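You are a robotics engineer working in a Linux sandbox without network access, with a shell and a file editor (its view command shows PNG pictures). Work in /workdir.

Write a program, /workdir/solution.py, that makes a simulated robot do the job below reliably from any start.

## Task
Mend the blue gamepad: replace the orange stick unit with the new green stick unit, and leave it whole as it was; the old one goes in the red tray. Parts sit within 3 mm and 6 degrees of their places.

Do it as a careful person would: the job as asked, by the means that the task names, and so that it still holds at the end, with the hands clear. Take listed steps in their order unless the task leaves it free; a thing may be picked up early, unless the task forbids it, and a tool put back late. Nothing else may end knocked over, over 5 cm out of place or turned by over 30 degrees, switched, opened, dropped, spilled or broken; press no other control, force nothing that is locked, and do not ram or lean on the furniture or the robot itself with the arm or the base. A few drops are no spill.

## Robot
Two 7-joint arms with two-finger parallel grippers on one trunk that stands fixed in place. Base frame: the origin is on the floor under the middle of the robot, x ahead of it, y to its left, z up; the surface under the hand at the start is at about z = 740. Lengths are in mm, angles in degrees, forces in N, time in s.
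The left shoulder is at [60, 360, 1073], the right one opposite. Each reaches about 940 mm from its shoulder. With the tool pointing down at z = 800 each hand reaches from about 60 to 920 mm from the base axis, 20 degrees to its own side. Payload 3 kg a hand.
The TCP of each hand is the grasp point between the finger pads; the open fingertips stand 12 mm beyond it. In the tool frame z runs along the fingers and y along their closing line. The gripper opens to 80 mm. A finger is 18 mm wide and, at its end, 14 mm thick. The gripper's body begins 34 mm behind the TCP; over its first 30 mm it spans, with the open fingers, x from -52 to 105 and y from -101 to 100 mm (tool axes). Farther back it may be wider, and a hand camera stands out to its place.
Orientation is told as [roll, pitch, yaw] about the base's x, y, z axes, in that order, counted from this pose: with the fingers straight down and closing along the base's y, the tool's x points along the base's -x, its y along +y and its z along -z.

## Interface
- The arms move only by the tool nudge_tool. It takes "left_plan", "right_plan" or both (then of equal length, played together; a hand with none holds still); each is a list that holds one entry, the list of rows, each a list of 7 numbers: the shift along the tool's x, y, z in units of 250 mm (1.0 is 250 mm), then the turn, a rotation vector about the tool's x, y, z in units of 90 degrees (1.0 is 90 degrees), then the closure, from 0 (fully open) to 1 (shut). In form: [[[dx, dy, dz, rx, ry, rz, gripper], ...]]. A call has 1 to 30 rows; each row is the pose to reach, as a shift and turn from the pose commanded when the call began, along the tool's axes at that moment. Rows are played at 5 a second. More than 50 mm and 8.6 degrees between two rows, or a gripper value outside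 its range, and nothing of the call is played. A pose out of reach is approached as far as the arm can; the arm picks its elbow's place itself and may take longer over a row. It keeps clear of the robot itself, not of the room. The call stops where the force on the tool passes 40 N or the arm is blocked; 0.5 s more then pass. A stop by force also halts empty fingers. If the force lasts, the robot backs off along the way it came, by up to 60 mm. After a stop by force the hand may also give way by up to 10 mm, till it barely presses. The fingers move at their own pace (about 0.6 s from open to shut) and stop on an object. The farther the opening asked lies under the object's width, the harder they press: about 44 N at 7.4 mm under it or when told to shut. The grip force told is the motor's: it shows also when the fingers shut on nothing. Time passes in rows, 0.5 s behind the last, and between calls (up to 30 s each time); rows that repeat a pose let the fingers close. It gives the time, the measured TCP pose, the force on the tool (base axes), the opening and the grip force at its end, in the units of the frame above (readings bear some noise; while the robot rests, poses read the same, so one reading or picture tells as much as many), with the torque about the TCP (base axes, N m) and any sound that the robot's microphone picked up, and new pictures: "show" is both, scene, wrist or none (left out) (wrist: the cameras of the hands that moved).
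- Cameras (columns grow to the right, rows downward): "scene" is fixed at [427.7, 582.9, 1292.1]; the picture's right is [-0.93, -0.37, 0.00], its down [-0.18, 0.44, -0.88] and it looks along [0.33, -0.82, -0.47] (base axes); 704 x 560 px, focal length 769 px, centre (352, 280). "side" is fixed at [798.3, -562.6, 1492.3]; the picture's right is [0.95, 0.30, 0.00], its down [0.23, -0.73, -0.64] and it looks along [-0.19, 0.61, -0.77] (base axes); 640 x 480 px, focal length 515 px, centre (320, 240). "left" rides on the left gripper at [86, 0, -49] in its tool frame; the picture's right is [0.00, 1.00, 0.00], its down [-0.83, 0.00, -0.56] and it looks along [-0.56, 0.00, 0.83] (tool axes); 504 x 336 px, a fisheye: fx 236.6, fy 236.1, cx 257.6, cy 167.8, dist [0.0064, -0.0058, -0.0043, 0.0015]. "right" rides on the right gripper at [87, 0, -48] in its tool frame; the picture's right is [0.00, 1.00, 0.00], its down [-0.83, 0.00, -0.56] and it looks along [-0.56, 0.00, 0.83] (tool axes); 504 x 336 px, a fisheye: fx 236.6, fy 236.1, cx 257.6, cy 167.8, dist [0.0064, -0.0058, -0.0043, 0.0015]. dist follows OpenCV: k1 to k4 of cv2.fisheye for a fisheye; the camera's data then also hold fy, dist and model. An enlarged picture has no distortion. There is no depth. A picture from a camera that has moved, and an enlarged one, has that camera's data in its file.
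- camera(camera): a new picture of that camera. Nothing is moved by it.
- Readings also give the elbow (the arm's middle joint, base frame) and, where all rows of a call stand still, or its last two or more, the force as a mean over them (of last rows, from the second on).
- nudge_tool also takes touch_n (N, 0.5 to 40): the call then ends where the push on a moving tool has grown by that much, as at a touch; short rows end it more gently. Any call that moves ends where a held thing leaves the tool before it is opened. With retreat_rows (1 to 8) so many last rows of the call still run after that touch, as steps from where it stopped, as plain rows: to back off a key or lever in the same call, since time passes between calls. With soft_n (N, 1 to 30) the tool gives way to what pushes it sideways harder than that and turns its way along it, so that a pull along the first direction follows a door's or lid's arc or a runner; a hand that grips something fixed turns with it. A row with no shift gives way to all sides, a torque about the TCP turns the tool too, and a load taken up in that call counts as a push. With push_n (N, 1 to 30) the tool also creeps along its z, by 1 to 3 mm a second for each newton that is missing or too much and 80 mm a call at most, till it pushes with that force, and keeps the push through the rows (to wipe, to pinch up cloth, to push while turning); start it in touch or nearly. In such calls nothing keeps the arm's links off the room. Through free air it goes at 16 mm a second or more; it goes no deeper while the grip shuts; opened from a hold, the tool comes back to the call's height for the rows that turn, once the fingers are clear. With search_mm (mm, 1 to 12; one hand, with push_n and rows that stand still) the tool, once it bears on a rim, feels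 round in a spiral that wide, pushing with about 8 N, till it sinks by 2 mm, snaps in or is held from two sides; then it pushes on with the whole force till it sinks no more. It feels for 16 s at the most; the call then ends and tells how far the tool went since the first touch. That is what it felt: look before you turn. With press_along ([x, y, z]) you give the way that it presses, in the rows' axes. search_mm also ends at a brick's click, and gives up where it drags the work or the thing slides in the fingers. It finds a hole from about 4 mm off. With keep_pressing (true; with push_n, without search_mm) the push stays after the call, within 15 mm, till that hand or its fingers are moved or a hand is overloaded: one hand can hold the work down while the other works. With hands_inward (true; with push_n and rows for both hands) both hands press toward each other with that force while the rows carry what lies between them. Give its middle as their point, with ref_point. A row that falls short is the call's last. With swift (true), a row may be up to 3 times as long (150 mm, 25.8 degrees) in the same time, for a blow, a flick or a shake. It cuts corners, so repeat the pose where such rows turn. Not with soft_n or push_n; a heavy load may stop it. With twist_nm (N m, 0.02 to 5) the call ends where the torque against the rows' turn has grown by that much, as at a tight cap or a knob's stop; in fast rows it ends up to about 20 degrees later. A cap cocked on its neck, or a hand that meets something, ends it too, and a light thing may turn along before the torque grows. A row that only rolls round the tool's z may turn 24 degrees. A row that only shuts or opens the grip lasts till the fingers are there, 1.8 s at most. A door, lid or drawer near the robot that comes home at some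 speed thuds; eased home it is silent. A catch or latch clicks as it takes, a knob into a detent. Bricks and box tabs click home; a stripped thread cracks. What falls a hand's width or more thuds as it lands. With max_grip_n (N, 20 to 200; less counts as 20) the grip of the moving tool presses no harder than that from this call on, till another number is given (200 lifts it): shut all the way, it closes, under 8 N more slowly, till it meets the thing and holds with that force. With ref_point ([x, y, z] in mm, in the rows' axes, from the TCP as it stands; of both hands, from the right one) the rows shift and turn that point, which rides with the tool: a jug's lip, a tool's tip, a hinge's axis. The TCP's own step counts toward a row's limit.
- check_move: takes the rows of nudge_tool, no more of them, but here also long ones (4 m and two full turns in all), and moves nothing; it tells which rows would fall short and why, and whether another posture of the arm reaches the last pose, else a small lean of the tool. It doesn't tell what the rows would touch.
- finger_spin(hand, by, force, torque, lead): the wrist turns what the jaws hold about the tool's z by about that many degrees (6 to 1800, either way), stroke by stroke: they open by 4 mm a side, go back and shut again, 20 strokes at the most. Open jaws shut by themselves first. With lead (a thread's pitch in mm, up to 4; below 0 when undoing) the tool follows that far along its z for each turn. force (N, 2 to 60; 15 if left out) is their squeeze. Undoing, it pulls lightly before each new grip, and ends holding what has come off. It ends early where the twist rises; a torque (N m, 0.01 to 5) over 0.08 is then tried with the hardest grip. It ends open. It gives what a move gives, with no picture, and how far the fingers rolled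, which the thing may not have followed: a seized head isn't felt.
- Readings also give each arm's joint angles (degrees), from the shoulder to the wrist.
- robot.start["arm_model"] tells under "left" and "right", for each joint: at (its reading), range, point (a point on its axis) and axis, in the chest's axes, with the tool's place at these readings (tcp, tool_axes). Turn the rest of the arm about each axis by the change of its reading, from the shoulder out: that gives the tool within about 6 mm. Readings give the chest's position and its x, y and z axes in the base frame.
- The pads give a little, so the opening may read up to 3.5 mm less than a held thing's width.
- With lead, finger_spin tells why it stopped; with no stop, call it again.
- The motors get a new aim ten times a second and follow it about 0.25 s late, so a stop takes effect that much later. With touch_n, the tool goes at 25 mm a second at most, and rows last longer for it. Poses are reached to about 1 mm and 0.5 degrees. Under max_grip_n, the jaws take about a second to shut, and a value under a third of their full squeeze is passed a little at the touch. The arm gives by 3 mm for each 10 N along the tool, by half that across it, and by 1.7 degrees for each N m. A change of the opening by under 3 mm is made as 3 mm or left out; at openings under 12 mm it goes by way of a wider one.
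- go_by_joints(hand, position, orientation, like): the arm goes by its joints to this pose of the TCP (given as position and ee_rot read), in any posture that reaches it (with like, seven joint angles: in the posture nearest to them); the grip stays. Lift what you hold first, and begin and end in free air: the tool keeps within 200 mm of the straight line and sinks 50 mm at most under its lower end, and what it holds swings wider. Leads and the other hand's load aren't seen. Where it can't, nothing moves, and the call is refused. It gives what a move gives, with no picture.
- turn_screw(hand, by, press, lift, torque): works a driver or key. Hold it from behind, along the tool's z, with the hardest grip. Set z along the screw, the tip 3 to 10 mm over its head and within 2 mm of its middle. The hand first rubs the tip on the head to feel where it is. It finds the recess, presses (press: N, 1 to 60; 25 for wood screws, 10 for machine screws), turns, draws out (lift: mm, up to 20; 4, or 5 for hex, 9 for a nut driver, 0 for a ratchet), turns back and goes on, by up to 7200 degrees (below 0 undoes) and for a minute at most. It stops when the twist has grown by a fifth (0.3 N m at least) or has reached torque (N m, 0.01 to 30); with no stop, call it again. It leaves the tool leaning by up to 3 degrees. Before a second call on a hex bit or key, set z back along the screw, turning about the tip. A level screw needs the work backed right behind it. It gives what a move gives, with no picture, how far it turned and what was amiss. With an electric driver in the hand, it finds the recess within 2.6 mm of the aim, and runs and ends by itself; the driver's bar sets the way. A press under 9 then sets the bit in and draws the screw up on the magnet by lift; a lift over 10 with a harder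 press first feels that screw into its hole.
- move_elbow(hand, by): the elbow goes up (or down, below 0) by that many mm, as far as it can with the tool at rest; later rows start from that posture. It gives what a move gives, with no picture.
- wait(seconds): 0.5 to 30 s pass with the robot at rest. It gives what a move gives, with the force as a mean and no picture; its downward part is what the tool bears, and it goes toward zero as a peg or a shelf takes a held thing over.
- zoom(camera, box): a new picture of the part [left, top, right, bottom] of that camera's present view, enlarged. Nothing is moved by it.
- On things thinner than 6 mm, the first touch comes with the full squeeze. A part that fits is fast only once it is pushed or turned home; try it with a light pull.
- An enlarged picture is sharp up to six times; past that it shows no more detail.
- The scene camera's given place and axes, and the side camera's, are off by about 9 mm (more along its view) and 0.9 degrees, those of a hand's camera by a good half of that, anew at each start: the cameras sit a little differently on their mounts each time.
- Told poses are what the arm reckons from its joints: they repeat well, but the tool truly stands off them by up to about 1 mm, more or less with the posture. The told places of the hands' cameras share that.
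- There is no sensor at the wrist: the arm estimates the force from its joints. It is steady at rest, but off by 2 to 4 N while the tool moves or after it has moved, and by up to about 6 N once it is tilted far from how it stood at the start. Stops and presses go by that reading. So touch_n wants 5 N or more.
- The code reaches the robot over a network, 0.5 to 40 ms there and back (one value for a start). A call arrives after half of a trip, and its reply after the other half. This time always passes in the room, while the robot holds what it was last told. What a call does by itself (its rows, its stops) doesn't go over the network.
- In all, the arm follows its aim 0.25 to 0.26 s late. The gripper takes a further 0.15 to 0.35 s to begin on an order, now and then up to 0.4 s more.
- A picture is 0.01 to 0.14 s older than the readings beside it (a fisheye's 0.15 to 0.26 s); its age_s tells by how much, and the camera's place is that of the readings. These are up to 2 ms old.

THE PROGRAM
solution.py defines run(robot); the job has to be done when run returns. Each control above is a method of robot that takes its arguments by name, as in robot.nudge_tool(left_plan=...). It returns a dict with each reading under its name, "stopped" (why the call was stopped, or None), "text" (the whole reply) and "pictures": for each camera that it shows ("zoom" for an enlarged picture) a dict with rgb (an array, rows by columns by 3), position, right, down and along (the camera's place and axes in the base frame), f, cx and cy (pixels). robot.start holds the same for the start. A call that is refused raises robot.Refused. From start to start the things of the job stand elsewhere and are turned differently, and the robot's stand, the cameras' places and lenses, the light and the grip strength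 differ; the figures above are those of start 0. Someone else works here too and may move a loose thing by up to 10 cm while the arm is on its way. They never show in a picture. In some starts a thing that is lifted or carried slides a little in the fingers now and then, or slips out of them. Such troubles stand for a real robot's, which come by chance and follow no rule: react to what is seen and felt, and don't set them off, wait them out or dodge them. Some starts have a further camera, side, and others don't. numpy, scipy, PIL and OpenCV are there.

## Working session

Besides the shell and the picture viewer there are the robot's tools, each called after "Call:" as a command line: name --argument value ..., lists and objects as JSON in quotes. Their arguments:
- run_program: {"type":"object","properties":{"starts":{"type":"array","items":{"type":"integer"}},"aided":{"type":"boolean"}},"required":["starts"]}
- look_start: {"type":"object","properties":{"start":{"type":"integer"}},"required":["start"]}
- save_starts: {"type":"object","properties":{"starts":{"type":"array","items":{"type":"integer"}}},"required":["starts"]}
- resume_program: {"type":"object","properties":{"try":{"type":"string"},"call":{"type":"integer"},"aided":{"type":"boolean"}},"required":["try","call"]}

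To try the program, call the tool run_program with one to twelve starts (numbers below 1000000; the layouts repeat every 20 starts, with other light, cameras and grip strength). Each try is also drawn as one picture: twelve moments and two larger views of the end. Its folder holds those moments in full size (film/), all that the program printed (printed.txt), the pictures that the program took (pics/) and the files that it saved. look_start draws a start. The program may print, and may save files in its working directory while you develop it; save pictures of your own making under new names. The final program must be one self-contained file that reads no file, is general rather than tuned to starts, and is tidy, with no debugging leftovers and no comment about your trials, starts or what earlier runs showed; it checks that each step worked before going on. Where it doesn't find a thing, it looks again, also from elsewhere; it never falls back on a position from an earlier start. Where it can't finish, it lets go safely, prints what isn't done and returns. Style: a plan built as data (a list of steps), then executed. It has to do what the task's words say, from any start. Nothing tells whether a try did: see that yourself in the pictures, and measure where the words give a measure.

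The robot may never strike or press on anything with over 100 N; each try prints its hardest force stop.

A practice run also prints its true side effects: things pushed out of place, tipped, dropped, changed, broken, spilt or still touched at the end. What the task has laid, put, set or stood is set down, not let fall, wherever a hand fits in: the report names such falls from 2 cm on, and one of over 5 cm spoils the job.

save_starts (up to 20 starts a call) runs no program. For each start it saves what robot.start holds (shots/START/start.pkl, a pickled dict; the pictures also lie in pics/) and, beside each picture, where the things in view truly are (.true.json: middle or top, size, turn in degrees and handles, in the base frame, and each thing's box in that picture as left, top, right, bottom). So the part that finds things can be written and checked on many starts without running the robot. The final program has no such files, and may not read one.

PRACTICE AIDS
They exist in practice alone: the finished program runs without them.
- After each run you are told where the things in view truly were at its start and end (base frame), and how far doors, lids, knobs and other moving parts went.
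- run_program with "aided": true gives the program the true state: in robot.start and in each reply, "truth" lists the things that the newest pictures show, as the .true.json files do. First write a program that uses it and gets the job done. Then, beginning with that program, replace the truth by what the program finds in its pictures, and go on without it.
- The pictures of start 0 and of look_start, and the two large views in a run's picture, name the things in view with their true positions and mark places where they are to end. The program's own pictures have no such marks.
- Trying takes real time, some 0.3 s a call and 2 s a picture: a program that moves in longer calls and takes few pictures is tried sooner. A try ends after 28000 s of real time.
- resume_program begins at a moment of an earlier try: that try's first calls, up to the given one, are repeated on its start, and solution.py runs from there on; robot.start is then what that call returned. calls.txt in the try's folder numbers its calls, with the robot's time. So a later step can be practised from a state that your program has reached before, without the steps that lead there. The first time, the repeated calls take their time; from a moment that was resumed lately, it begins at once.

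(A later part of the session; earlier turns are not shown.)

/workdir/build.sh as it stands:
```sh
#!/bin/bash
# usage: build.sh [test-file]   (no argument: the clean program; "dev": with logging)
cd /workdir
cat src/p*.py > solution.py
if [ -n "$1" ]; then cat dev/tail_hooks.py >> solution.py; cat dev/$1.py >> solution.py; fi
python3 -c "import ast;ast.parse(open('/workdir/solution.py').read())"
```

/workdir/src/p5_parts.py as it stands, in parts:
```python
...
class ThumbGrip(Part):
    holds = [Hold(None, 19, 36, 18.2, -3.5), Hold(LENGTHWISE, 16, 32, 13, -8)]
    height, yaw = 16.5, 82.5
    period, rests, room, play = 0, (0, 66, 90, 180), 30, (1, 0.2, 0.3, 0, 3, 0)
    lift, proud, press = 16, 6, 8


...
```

Call:
run_program --starts '[152,153,154,155,156,157,158,159,160,161,162,163]'

```text
start 152: the program ran to its end; ended at 380 s after 335 calls; force stops 0; side effects: none; picture: runs/062_start152/film.png
truly, at the start (base frame, mm): green stick unit middle [722.0, -137.0, 761.0], turned -173.0 degrees; black thumb grip middle [626.0, -82.0, 787.0], turned -90.0 degrees; black thumb grip middle [626.0, -117.0, 787.0], turned -90.0 degrees; stick cover middle [629.0, -100.0, 771.0], turned -90.0 degrees; mend tray top [710.0, -295.0, 750.0], turned -90.0 degrees; red tray middle [710.0, -295.0, 757.0], turned -90.0 degrees; yellow cloth middle [599.0, 451.0, 763.0], its own corners [[598.0, 458.0, 741.0], [569.0, 357.0, 741.0], [582.0, 427.0, 800.0], [620.0, 569.0, 741.0]], 22% lying open; blue gamepad middle [622.0, -100.0, 760.0], turned -90.0 degrees; blue jack plug middle [738.0, -526.0, 746.0], turned -90.0 degrees; blue patch lead middle [603.0, -628.0, 742.0]; brown work board middle [650.0, -100.0, 762.0], turned -90.0 degrees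; yellow patch lead middle [628.0, -628.0, 742.0]; white patch lead middle [654.0, -628.0, 742.0]; yellow jack plug middle [766.0, -544.0, 746.0], turned -90.0 degrees; blue gamepad leaflet middle [904.0, -76.0, 873.0], turned -92.0 degrees; red patch lead middle [681.0, -628.0, 742.0]
truly, at the end (base frame, mm): green stick unit middle [625.0, -83.0, 772.0], turned 90.0 degrees; black thumb grip middle [625.0, -83.0, 787.0], turned -85.0 degrees; black thumb grip middle [625.0, -118.0, 787.0], turned -87.0 degrees; stick cover middle [628.0, -101.0, 771.0], turned -90.0 degrees; orange stick unit middle [707.0, -292.0, 765.0], turned -90.0 degrees; mend tray top [710.0, -295.0, 750.0], turned -90.0 degrees; yellow cloth middle [599.0, 451.0, 763.0], its own corners [[598.0, 458.0, 741.0], [569.0, 357.0, 741.0], [582.0, 427.0, 800.0], [620.0, 569.0, 741.0]], 22% lying open; blue patch lead middle [603.0, -628.0, 742.0]; yellow patch lead middle [628.0, -628.0, 742.0]; red tray middle [710.0, -295.0, 757.0], turned -90.0 degrees; white patch lead middle [654.0, -628.0, 742.0]; blue jack plug middle [738.0, -526.0, 746.0], turned -90.0 degrees; red patch lead middle [681.0, -628.0, 742.0]; green patch lead middle [708.0, -628.0, 742.0]; yellow jack plug middle [766.0, -544.0, 746.0], turned -90.0 degrees; white jack plug middle [794.0, -562.0, 746.0], turned -90.0 degrees
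The gamepad is mended.

start 153: the program ran to its end; ended at 404 s after 364 calls; force stops 0; side effects: none; picture: runs/062_start153/film.png
truly, at the start (base frame, mm): green stick unit middle [706.0, 32.0, 761.0], turned 74.0 degrees; black thumb grip middle [626.0, -32.0, 787.0], turned -90.0 degrees; black thumb grip middle [626.0, -67.0, 787.0], turned -90.0 degrees; stick cover middle [629.0, -50.0, 771.0], turned -90.0 degrees; mend tray top [710.0, -245.0, 750.0], turned -90.0 degrees; red tray middle [710.0, -245.0, 757.0], turned -90.0 degrees; blue gamepad middle [622.0, -50.0, 760.0], turned -90.0 degrees; blue jack plug middle [738.0, -476.0, 746.0], turned -90.0 degrees; brown work board middle [650.0, -50.0, 762.0], turned -90.0 degrees; blue patch lead middle [603.0, -578.0, 742.0]; yellow jack plug middle [766.0, -494.0, 746.0], turned -90.0 degrees; yellow patch lead middle [628.0, -578.0, 742.0]; white patch lead middle [654.0, -578.0, 742.0]
truly, at the end (base frame, mm): green stick unit middle [626.0, -36.0, 772.0], turned 91.0 degrees; black thumb grip middle [626.0, -36.0, 787.0], turned -88.0 degrees; black thumb grip middle [627.0, -71.0, 787.0], turned -89.0 degrees; stick cover middle [630.0, -53.0, 771.0], turned -89.0 degrees; orange stick unit middle [709.0, -242.0, 765.0], turned -89.0 degrees; mend tray top [710.0, -245.0, 750.0], turned -90.0 degrees; yellow cloth middle [599.0, 501.0, 763.0], its own corners [[598.0, 508.0, 741.0], [569.0, 407.0, 741.0], [582.0, 477.0, 800.0], [620.0, 619.0, 741.0]], 22% lying open; blue patch lead middle [603.0, -578.0, 742.0]; yellow patch lead middle [628.0, -578.0, 742.0]; white patch lead middle [654.0, -578.0, 742.0]; red patch lead middle [681.0, -578.0, 742.0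]; blue jack plug middle [738.0, -476.0, 746.0], turned -90.0 degrees; green patch lead middle [708.0, -578.0, 742.0]; red tray middle [710.0, -245.0, 757.0], turned -90.0 degrees; yellow jack plug middle [766.0, -494.0, 746.0], turned -90.0 degrees; white jack plug middle [794.0, -512.0, 746.0], turned -90.0 degrees
The gamepad is mended.

start 154: the program ran to its end; ended at 408 s after 349 calls; force stops 0; side effects: none; picture: runs/062_start154/film.png
truly, at the start (base frame, mm): green stick unit middle [738.0, 61.0, 761.0], turned 27.0 degrees; black thumb grip middle [626.0, 68.0, 787.0], turned -90.0 degrees; black thumb grip middle [626.0, 33.0, 787.0], turned -90.0 degrees; stick cover middle [629.0, 50.0, 771.0], turned -90.0 degrees; mend tray top [710.0, -145.0, 750.0], turned -90.0 degrees; red tray middle [710.0, -145.0, 757.0], turned -90.0 degrees; blue jack plug middle [738.0, -376.0, 746.0], turned -90.0 degrees; yellow jack plug middle [766.0, -394.0, 746.0], turned -90.0 degrees; blue patch lead middle [604.0, -478.0, 742.0]; yellow patch lead middle [629.0, -478.0, 742.0]; white patch lead middle [654.0, -478.0, 742.0]; red patch lead middle [681.0, -478.0, 742.0]; green patch lead middle [708.0, -478.0, 742.0]; white jack plug middle [794.0, -412.0, 746.0], turned -90.0 degrees; blue gamepad middle [622.0, 50.0, 760.0], turned -90.0 degrees; brown work board middle [650.0, 50.0, 762.0], turned -90.0 degrees
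truly, at the end (base frame, mm): green stick unit middle [626.0, 67.0, 772.0], turned 90.0 degrees; black thumb grip middle [626.0, 67.0, 787.0], turned -90.0 degrees; black thumb grip middle [626.0, 33.0, 787.0], turned -83.0 degrees; stick cover middle [629.0, 50.0, 771.0], turned -90.0 degrees; orange stick unit middle [689.0, -121.0, 765.0], turned -90.0 degrees; mend tray top [710.0, -145.0, 750.0], turned -90.0 degrees; blue patch lead middle [604.0, -478.0, 742.0]; yellow patch lead middle [629.0, -478.0, 742.0]; white patch lead middle [654.0, -478.0, 742.0]; yellow cloth middle [599.0, 602.0, 763.0], its own corners [[597.0, 608.0, 741.0], [569.0, 507.0, 741.0], [581.0, 577.0, 800.0], [620.0, 720.0, 741.0]], 22% lying open; red patch lead middle [681.0, -478.0, 742.0]; green patch lead middle [708.0, -478.0, 742.0]; blue jack plug middle [738.0, -376.0, 746.0], turned -90.0 degrees; yellow jack plug middle [766.0, -394.0, 746.0], turned -90.0 degrees; blue jack plug middle [738.0, -580.0, 746.0], turned -90.0 degrees; yellow jack plug middle [766.0, -562.0, 746.0], turned -90.0 degrees
The gamepad is mended.

start 155: the program ran to its end; ended at 400 s after 348 calls; force stops 0; side effects: none; picture: runs/062_start155/film.png
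truly, at the start (base frame, mm): green stick unit middle [793.0, 99.0, 758.0], turned -50.0 degrees; black thumb grip middle [626.0, 18.0, 787.0], turned -90.0 degrees; black thumb grip middle [626.0, -17.0, 787.0], turned -90.0 degrees; stick cover middle [629.0, 0.0, 771.0], turned -90.0 degrees; mend tray top [710.0, -195.0, 750.0], turned -90.0 degrees; red tray middle [710.0, -195.0, 757.0], turned -90.0 degrees; blue gamepad middle [622.0, 0.0, 760.0], turned -90.0 degrees; blue jack plug middle [738.0, -426.0, 746.0], turned -90.0 degrees; blue patch lead middle [604.0, -528.0, 742.0]; yellow patch lead middle [629.0, -528.0, 742.0]; brown work board middle [650.0, 0.0, 762.0], turned -90.0 degrees; white patch lead middle [654.0, -528.0, 742.0]; yellow jack plug middle [766.0, -444.0, 746.0], turned -90.0 degrees; red patch lead middle [681.0, -528.0, 742.0]; green patch lead middle [708.0, -528.0, 742.0]; white jack plug middle [794.0, -462.0, 746.0], turned -90.0 degrees
truly, at the end (base frame, mm): green stick unit middle [625.0, 17.0, 772.0], turned -90.0 degrees; black thumb grip middle [625.0, 17.0, 787.0], turned -92.0 degrees; black thumb grip middle [625.0, -18.0, 787.0], turned -89.0 degrees; stick cover middle [629.0, 0.0, 771.0], turned -90.0 degrees; orange stick unit middle [708.0, -192.0, 765.0], turned -90.0 degrees; mend tray top [710.0, -195.0, 750.0], turned -90.0 degrees; yellow cloth middle [599.0, 552.0, 763.0], its own corners [[597.0, 558.0, 741.0], [569.0, 457.0, 741.0], [581.0, 527.0, 800.0], [620.0, 670.0, 741.0]], 22% lying open; blue patch lead middle [604.0, -528.0, 742.0]; yellow patch lead middle [629.0, -528.0, 742.0]; white patch lead middle [654.0, -528.0, 742.0]; red patch lead middle [681.0, -528.0, 742.0]; green patch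 lead middle [708.0, -528.0, 742.0]; blue jack plug middle [738.0, -426.0, 746.0], turned -90.0 degrees; yellow jack plug middle [766.0, -444.0, 746.0], turned -90.0 degrees; white jack plug middle [794.0, -462.0, 746.0], turned -90.0 degrees; red tray middle [710.0, -195.0, 757.0], turned -90.0 degrees
The gamepad is mended.

start 156: the program ran to its end; ended at 372 s after 332 calls; force stops 0; side effects: none; picture: runs/062_start156/film.png
truly, at the start (base frame, mm): green stick unit middle [687.0, 158.0, 761.0], turned -64.0 degrees; black thumb grip middle [626.0, -32.0, 787.0], turned -90.0 degrees; black thumb grip middle [626.0, -67.0, 787.0], turned -90.0 degrees; stick cover middle [629.0, -50.0, 771.0], turned -90.0 degrees; mend tray top [710.0, -245.0, 750.0], turned -90.0 degrees; red tray middle [710.0, -245.0, 757.0], turned -90.0 degrees; blue gamepad middle [622.0, -50.0, 760.0], turned -90.0 degrees; brown work board middle [650.0, -50.0, 762.0], turned -90.0 degrees; blue jack plug middle [738.0, -476.0, 746.0], turned -90.0 degrees; blue gamepad leaflet middle [912.0, -32.0, 873.0], turned -92.0 degrees; yellow cloth middle [599.0, 501.0, 763.0], its own corners [[598.0, 508.0, 741.0], [569.0, 407.0, 741.0], [582.0, 477.0, 800.0], [620.0, 619.0, 741.0]], 22% lying open; blue patch lead middle [603.0, -578.0, 742.0]; yellow jack plug middle [766.0, -494.0, 746.0], turned -90.0 degrees; yellow patch lead middle [628.0, -578.0, 742.0]; white patch lead middle [654.0, -578.0, 742.0]; red patch lead middle [681.0, -578.0, 742.0]
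truly, at the end (base frame, mm): green stick unit middle [625.0, -33.0, 772.0], turned -90.0 degrees; black thumb grip middle [625.0, -33.0, 787.0], turned -88.0 degrees; black thumb grip middle [625.0, -68.0, 787.0], turned -86.0 degrees; stick cover middle [629.0, -50.0, 771.0], turned -90.0 degrees; orange stick unit middle [708.0, -243.0, 765.0], turned -90.0 degrees; mend tray top [710.0, -245.0, 750.0], turned -90.0 degrees; yellow cloth middle [599.0, 501.0, 763.0], its own corners [[598.0, 508.0, 741.0], [569.0, 407.0, 741.0], [582.0, 477.0, 800.0], [620.0, 619.0, 741.0]], 22% lying open; blue patch lead middle [603.0, -578.0, 742.0]; yellow patch lead middle [628.0, -578.0, 742.0]; white patch lead middle [654.0, -578.0, 742.0]; red patch lead middle [681.0, -578.0, 742.0]; blue jack plug middle [738.0, -476.0, 746.0], turned -90.0 degrees; green patch lead middle [708.0, -578.0, 742.0]; red tray middle [710.0, -245.0, 757.0], turned -90.0 degrees; yellow jack plug middle [766.0, -494.0, 746.0], turned -90.0 degrees; white jack plug middle [794.0, -512.0, 746.0], turned -90.0 degrees
The gamepad is mended.

start 157: the program ran to its end; ended at 419 s after 361 calls; force stops 0; side effects: none; picture: runs/062_start157/film.png
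truly, at the start (base frame, mm): green stick unit middle [654.0, 181.0, 761.0], turned 15.0 degrees; black thumb grip middle [626.0, 18.0, 787.0], turned -90.0 degrees; black thumb grip middle [626.0, -17.0, 787.0], turned -90.0 degrees; stick cover middle [629.0, 0.0, 771.0], turned -90.0 degrees; mend tray top [710.0, -195.0, 750.0], turned -90.0 degrees; red tray middle [710.0, -195.0, 757.0], turned -90.0 degrees; blue jack plug middle [738.0, -426.0, 746.0], turned -90.0 degrees; blue patch lead middle [604.0, -528.0, 742.0]; yellow jack plug middle [766.0, -444.0, 746.0], turned -90.0 degrees; yellow patch lead middle [629.0, -528.0, 742.0]; white patch lead middle [654.0, -528.0, 742.0]; red patch lead middle [681.0, -528.0, 742.0]; green patch lead middle [708.0, -528.0, 742.0]; white jack plug middle [794.0, -462.0, 746.0], turned -90.0 degrees; red jack plug middle [823.0, -480.0, 746.0], turned -90.0 degrees; blue gamepad middle [622.0, 0.0, 760.0], turned -90.0 degrees
truly, at the end (base frame, mm): green stick unit middle [626.0, 17.0, 772.0], turned 90.0 degrees; black thumb grip middle [626.0, 17.0, 787.0], turned -87.0 degrees; black thumb grip middle [625.0, -18.0, 787.0], turned -88.0 degrees; stick cover middle [629.0, 0.0, 771.0], turned -90.0 degrees; orange stick unit middle [708.0, -193.0, 765.0], turned -90.0 degrees; mend tray top [710.0, -195.0, 750.0], turned -90.0 degrees; yellow cloth middle [599.0, 552.0, 763.0], its own corners [[597.0, 558.0, 741.0], [569.0, 457.0, 741.0], [581.0, 527.0, 800.0], [620.0, 670.0, 741.0]], 22% lying open; blue patch lead middle [604.0, -528.0, 742.0]; yellow patch lead middle [629.0, -528.0, 742.0]; white patch lead middle [654.0, -528.0, 742.0]; red patch lead middle [681.0, -528.0, 742.0]; green patch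 lead middle [708.0, -528.0, 742.0]; blue jack plug middle [738.0, -426.0, 746.0], turned -90.0 degrees; yellow jack plug middle [766.0, -444.0, 746.0], turned -90.0 degrees; white jack plug middle [794.0, -462.0, 746.0], turned -90.0 degrees; red tray middle [710.0, -195.0, 757.0], turned -90.0 degrees
Hitch: the new unit did not come up with the hand
The gamepad is mended.

start 158: the program ran to its end; ended at 420 s after 363 calls; force stops 0; side effects: none; picture: runs/062_start158/film.png
truly, at the start (base frame, mm): green stick unit middle [823.0, -67.0, 761.0], turned 78.0 degrees; black thumb grip middle [726.0, -32.0, 787.0], turned -90.0 degrees; black thumb grip middle [726.0, -67.0, 787.0], turned -90.0 degrees; stick cover middle [729.0, -50.0, 771.0], turned -90.0 degrees; mend tray top [810.0, -245.0, 750.0], turned -90.0 degrees; blue gamepad middle [722.0, -50.0, 760.0], turned -90.0 degrees; red tray middle [810.0, -245.0, 757.0], turned -90.0 degrees; brown work board middle [750.0, -50.0, 762.0], turned -90.0 degrees
truly, at the end (base frame, mm): green stick unit middle [725.0, -32.0, 772.0], turned 90.0 degrees; black thumb grip middle [725.0, -32.0, 787.0], turned -89.0 degrees; black thumb grip middle [726.0, -67.0, 787.0], turned -86.0 degrees; stick cover middle [729.0, -50.0, 771.0], turned -90.0 degrees; orange stick unit middle [806.0, -242.0, 765.0], turned -90.0 degrees; mend tray top [810.0, -245.0, 750.0], turned -90.0 degrees; yellow cloth middle [699.0, 502.0, 763.0], its own corners [[697.0, 508.0, 741.0], [669.0, 407.0, 741.0], [682.0, 477.0, 800.0], [720.0, 620.0, 741.0]], 22% lying open; blue patch lead middle [704.0, -578.0, 742.0]; yellow patch lead middle [729.0, -578.0, 742.0]; white patch lead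 middle [754.0, -578.0, 742.0]; red patch lead middle [781.0, -578.0, 742.0]; green patch lead middle [808.0, -578.0, 742.0]; blue jack plug middle [838.0, -476.0, 746.0], turned -90.0 degrees
Hitch: the right hand did not get there: stopped in row 10 (right hand): the held thing left the tool; the commanded pose is now the measured one
The gamepad is mended.

start 159: the program ran to its end; ended at 428 s after 370 calls; force stops 0; side effects: none; picture: runs/062_start159/film.png
truly, at the start (base frame, mm): green stick unit middle [658.0, 155.0, 761.0], turned 120.0 degrees; black thumb grip middle [626.0, 18.0, 787.0], turned -90.0 degrees; black thumb grip middle [626.0, -17.0, 787.0], turned -90.0 degrees; stick cover middle [629.0, 0.0, 771.0], turned -90.0 degrees; mend tray top [710.0, -195.0, 750.0], turned -90.0 degrees; blue gamepad middle [622.0, 0.0, 760.0], turned -90.0 degrees; red tray middle [710.0, -195.0, 757.0], turned -90.0 degrees; brown work board middle [650.0, 0.0, 762.0], turned -90.0 degrees; yellow cloth middle [599.0, 551.0, 763.0], its own corners [[598.0, 558.0, 741.0], [569.0, 457.0, 741.0], [582.0, 527.0, 800.0], [620.0, 669.0, 741.0]], 22% lying open; blue jack plug middle [738.0, -426.0, 746.0], turned -90.0 degrees
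truly, at the end (base frame, mm): green stick unit middle [625.0, 16.0, 772.0], turned 90.0 degrees; black thumb grip middle [625.0, 16.0, 787.0], turned -85.0 degrees; black thumb grip middle [625.0, -18.0, 787.0], turned -84.0 degrees; stick cover middle [629.0, -1.0, 771.0], turned -90.0 degrees; orange stick unit middle [696.0, -221.0, 765.0], turned -90.0 degrees; mend tray top [710.0, -195.0, 750.0], turned -90.0 degrees; yellow cloth middle [599.0, 551.0, 763.0], its own corners [[598.0, 558.0, 741.0], [569.0, 457.0, 741.0], [582.0, 527.0, 800.0], [620.0, 669.0, 741.0]], 22% lying open; blue patch lead middle [603.0, -528.0, 742.0]; yellow patch lead middle [628.0, -528.0, 742.0]; white patch lead middle [654.0, -528.0, 742.0]; red patch lead middle [681.0, -528.0, 742.0]; green patch lead middle [708.0, -528.0, 742.0]; blue jack plug middle [738.0, -426.0, 746.0], turned -90.0 degrees; yellow jack plug middle [766.0, -444.0, 746.0], turned -90.0 degrees; white jack plug middle [794.0, -462.0, 746.0], turned -90.0 degrees; red tray middle [710.0, -195.0, 757.0], turned -90.0 degrees
Hitch: the new unit did not go down into its place
The gamepad is mended.

start 160: the program ran to its end; ended at 412 s after 385 calls; force stops 0; side effects: none; picture: runs/062_start160/film.png
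truly, at the start (base frame, mm): green stick unit middle [787.0, 112.0, 763.0], turned 38.0 degrees; black thumb grip middle [676.0, -32.0, 787.0], turned -90.0 degrees; black thumb grip middle [676.0, -67.0, 787.0], turned -90.0 degrees; stick cover middle [679.0, -50.0, 771.0], turned -90.0 degrees; mend tray top [760.0, -245.0, 750.0], turned -90.0 degrees; blue gamepad middle [672.0, -50.0, 760.0], turned -90.0 degrees; red tray middle [760.0, -245.0, 757.0], turned -90.0 degrees; brown work board middle [700.0, -50.0, 762.0], turned -90.0 degrees; blue patch lead middle [654.0, -578.0, 742.0]; blue jack plug middle [788.0, -476.0, 746.0], turned -90.0 degrees; yellow patch lead middle [679.0, -578.0, 742.0]; white patch lead middle [704.0, -578.0, 742.0]; yellow cloth middle [649.0, 502.0, 763.0], its own corners [[647.0, 508.0, 741.0], [619.0, 407.0, 741.0], [632.0, 477.0, 800.0], [670.0, 620.0, 741.0]], 22% lying open; red patch lead middle [731.0, -578.0, 742.0]; yellow jack plug middle [816.0, -494.0, 746.0], turned -90.0 degrees; green patch lead middle [758.0, -578.0, 742.0]
truly, at the end (base frame, mm): green stick unit middle [675.0, -32.0, 772.0], turned 90.0 degrees; black thumb grip middle [675.0, -32.0, 787.0], turned -94.0 degrees; black thumb grip middle [675.0, -68.0, 787.0], turned -89.0 degrees; stick cover middle [679.0, -50.0, 771.0], turned -90.0 degrees; orange stick unit middle [756.0, -243.0, 765.0], turned -90.0 degrees; mend tray top [760.0, -245.0, 750.0], turned -90.0 degrees; yellow cloth middle [649.0, 502.0, 763.0], its own corners [[647.0, 508.0, 741.0], [619.0, 407.0, 741.0], [632.0, 477.0, 800.0], [670.0, 620.0, 741.0]], 22% lying open; blue patch lead middle [654.0, -578.0, 742.0]; yellow patch lead middle [679.0, -578.0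, 742.0]; white patch lead middle [704.0, -578.0, 742.0]; red patch lead middle [731.0, -578.0, 742.0]; blue jack plug middle [788.0, -476.0, 746.0], turned -90.0 degrees; green patch lead middle [758.0, -578.0, 742.0]; red tray middle [760.0, -245.0, 757.0], turned -90.0 degrees; yellow jack plug middle [816.0, -494.0, 746.0], turned -90.0 degrees
The gamepad is mended.

start 161: the program ran to its end; ended at 398 s after 448 calls; force stops 0; side effects: none; picture: runs/062_start161/film.png
truly, at the start (base frame, mm): green stick unit middle [772.0, 44.0, 761.0], turned -173.0 degrees; black thumb grip middle [626.0, -132.0, 787.0], turned -90.0 degrees; black thumb grip middle [626.0, -167.0, 787.0], turned -90.0 degrees; stick cover middle [629.0, -150.0, 771.0], turned -90.0 degrees; mend tray top [710.0, -345.0, 750.0], turned -90.0 degrees; red tray middle [710.0, -345.0, 757.0], turned -90.0 degrees; blue gamepad middle [622.0, -150.0, 760.0], turned -90.0 degrees; brown work board middle [650.0, -150.0, 762.0], turned -90.0 degrees
truly, at the end (base frame, mm): green stick unit middle [625.0, -133.0, 772.0], turned -90.0 degrees; black thumb grip middle [625.0, -133.0, 787.0], turned -89.0 degrees; black thumb grip middle [625.0, -169.0, 787.0], turned -89.0 degrees; stick cover middle [628.0, -151.0, 771.0], turned -90.0 degrees; orange stick unit middle [709.0, -340.0, 765.0], turned -90.0 degrees; mend tray top [710.0, -345.0, 750.0], turned -90.0 degrees; yellow cloth middle [599.0, 401.0, 763.0], its own corners [[598.0, 408.0, 741.0], [569.0, 307.0, 741.0], [582.0, 377.0, 800.0], [620.0, 519.0, 741.0]], 22% lying open; red tray middle [710.0, -345.0, 757.0], turned -90.0 degrees; blue patch lead middle [603.0, -678.0, 742.0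]; yellow patch lead middle [628.0, -678.0, 742.0]; blue jack plug middle [738.0, -576.0, 746.0], turned -90.0 degrees; white patch lead middle [654.0, -678.0, 742.0]; blue gamepad middle [621.0, -151.0, 760.0], turned -90.0 degrees; red patch lead middle [681.0, -678.0, 742.0]; yellow jack plug middle [766.0, -594.0, 746.0], turned -90.0 degrees; brown work board middle [650.0, -150.0, 762.0], turned -90.0 degrees
The gamepad is mended.

start 162: the program ran to its end; ended at 374 s after 334 calls; force stops 0; side effects: none; picture: runs/062_start162/film.png
truly, at the start (base frame, mm): green stick unit middle [759.0, 45.0, 761.0], turned -22.0 degrees; black thumb grip middle [676.0, 118.0, 787.0], turned -90.0 degrees; black thumb grip middle [676.0, 83.0, 787.0], turned -90.0 degrees; stick cover middle [679.0, 100.0, 771.0], turned -90.0 degrees; mend tray top [760.0, -95.0, 750.0], turned -90.0 degrees; blue gamepad middle [672.0, 100.0, 760.0], turned -90.0 degrees; brown work board middle [700.0, 100.0, 762.0], turned -90.0 degrees; red tray middle [760.0, -95.0, 757.0], turned -90.0 degrees; blue gamepad leaflet middle [965.0, 154.0, 873.0], turned -93.0 degrees
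truly, at the end (base frame, mm): green stick unit middle [676.0, 117.0, 772.0], turned -90.0 degrees; black thumb grip middle [676.0, 118.0, 787.0], turned -85.0 degrees; black thumb grip middle [677.0, 83.0, 787.0], turned -87.0 degrees; stick cover middle [679.0, 100.0, 771.0], turned -90.0 degrees; orange stick unit middle [757.0, -95.0, 765.0], turned -90.0 degrees; mend tray top [760.0, -95.0, 750.0], turned -90.0 degrees; blue patch lead middle [653.0, -428.0, 742.0]; yellow patch lead middle [678.0, -428.0, 742.0]; white patch lead middle [704.0, -428.0, 742.0]; red patch lead middle [731.0, -428.0, 742.0]; yellow cloth middle [649.0, 651.0, 763.0], its own corners [[648.0, 658.0, 741.0], [619.0, 557.0, 741.0], [632.0, 627.0, 800.0], [670.0, 769.0, 741.0]], 22% lying open; green patch lead middle [758.0, -428.0, 742.0]; blue jack plug middle [788.0, -530.0, 746.0], turned -90.0 degrees; blue jack plug middle [788.0, -326.0, 746.0], turned -90.0 degrees; yellow jack plug middle [816.0, -512.0, 746.0], turned -90.0 degrees; yellow jack plug middle [816.0, -344.0, 746.0], turned -90.0 degrees
The gamepad is mended.

start 163: the program ran to its end; ended at 442 s after 402 calls; force stops 0; side effects: none; picture: runs/062_start163/film.png
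truly, at the start (base frame, mm): green stick unit middle [804.0, 178.0, 763.0], turned 61.0 degrees; black thumb grip middle [676.0, 18.0, 787.0], turned -90.0 degrees; black thumb grip middle [676.0, -17.0, 787.0], turned -90.0 degrees; stick cover middle [679.0, 0.0, 771.0], turned -90.0 degrees; mend tray top [760.0, -195.0, 750.0], turned -90.0 degrees; blue gamepad middle [672.0, 0.0, 760.0], turned -90.0 degrees; brown work board middle [700.0, 0.0, 762.0], turned -90.0 degrees; red tray middle [760.0, -195.0, 757.0], turned -90.0 degrees; yellow cloth middle [649.0, 552.0, 763.0], its own corners [[647.0, 558.0, 741.0], [619.0, 457.0, 741.0], [631.0, 527.0, 800.0], [670.0, 670.0, 741.0]], 22% lying open; blue gamepad leaflet middle [959.0, 81.0, 873.0], turned -87.0 degrees
truly, at the end (base frame, mm): green stick unit middle [676.0, 17.0, 772.0], turned 91.0 degrees; black thumb grip middle [676.0, 17.0, 787.0], turned -88.0 degrees; black thumb grip middle [676.0, -18.0, 787.0], turned -89.0 degrees; stick cover middle [679.0, 0.0, 771.0], turned -90.0 degrees; orange stick unit middle [756.0, -193.0, 765.0], turned -90.0 degrees; mend tray top [760.0, -195.0, 750.0], turned -90.0 degrees; yellow cloth middle [649.0, 552.0, 763.0], its own corners [[647.0, 558.0, 741.0], [619.0, 457.0, 741.0], [631.0, 527.0, 800.0], [670.0, 670.0, 741.0]], 22% lying open; blue patch lead middle [654.0, -528.0, 742.0]; yellow patch lead middle [679.0, -528.0, 742.0]; white patch lead middle [704.0, -528.0, 742.0]; red patch lead middle [731.0, -528.0, 742.0]; green patch lead middle [758.0, -528.0, 742.0]; blue jack plug middle [788.0, -426.0, 746.0], turned -90.0 degrees; yellow jack plug middle [816.0, -444.0, 746.0], turned -90.0 degrees; red tray middle [760.0, -195.0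, 757.0], turned -90.0 degrees; white jack plug middle [844.0, -462.0, 746.0], turned -90.0 degrees
Hitch: the new unit did not go down into its place
The gamepad is mended.
```

```bash
cd /workdir; sed -i 's/    height, yaw = 16.5, 82.5/    height, yaw = 16.5, 79/' src/p5_parts.py; ./build.sh; diff solution.py old/solution_final_v10.py; cp solution.py old/solution_final_v11.py
```

```text
752c752
<     height, yaw = 16.5, 79
---
>     height, yaw = 16.5, 82.5
```

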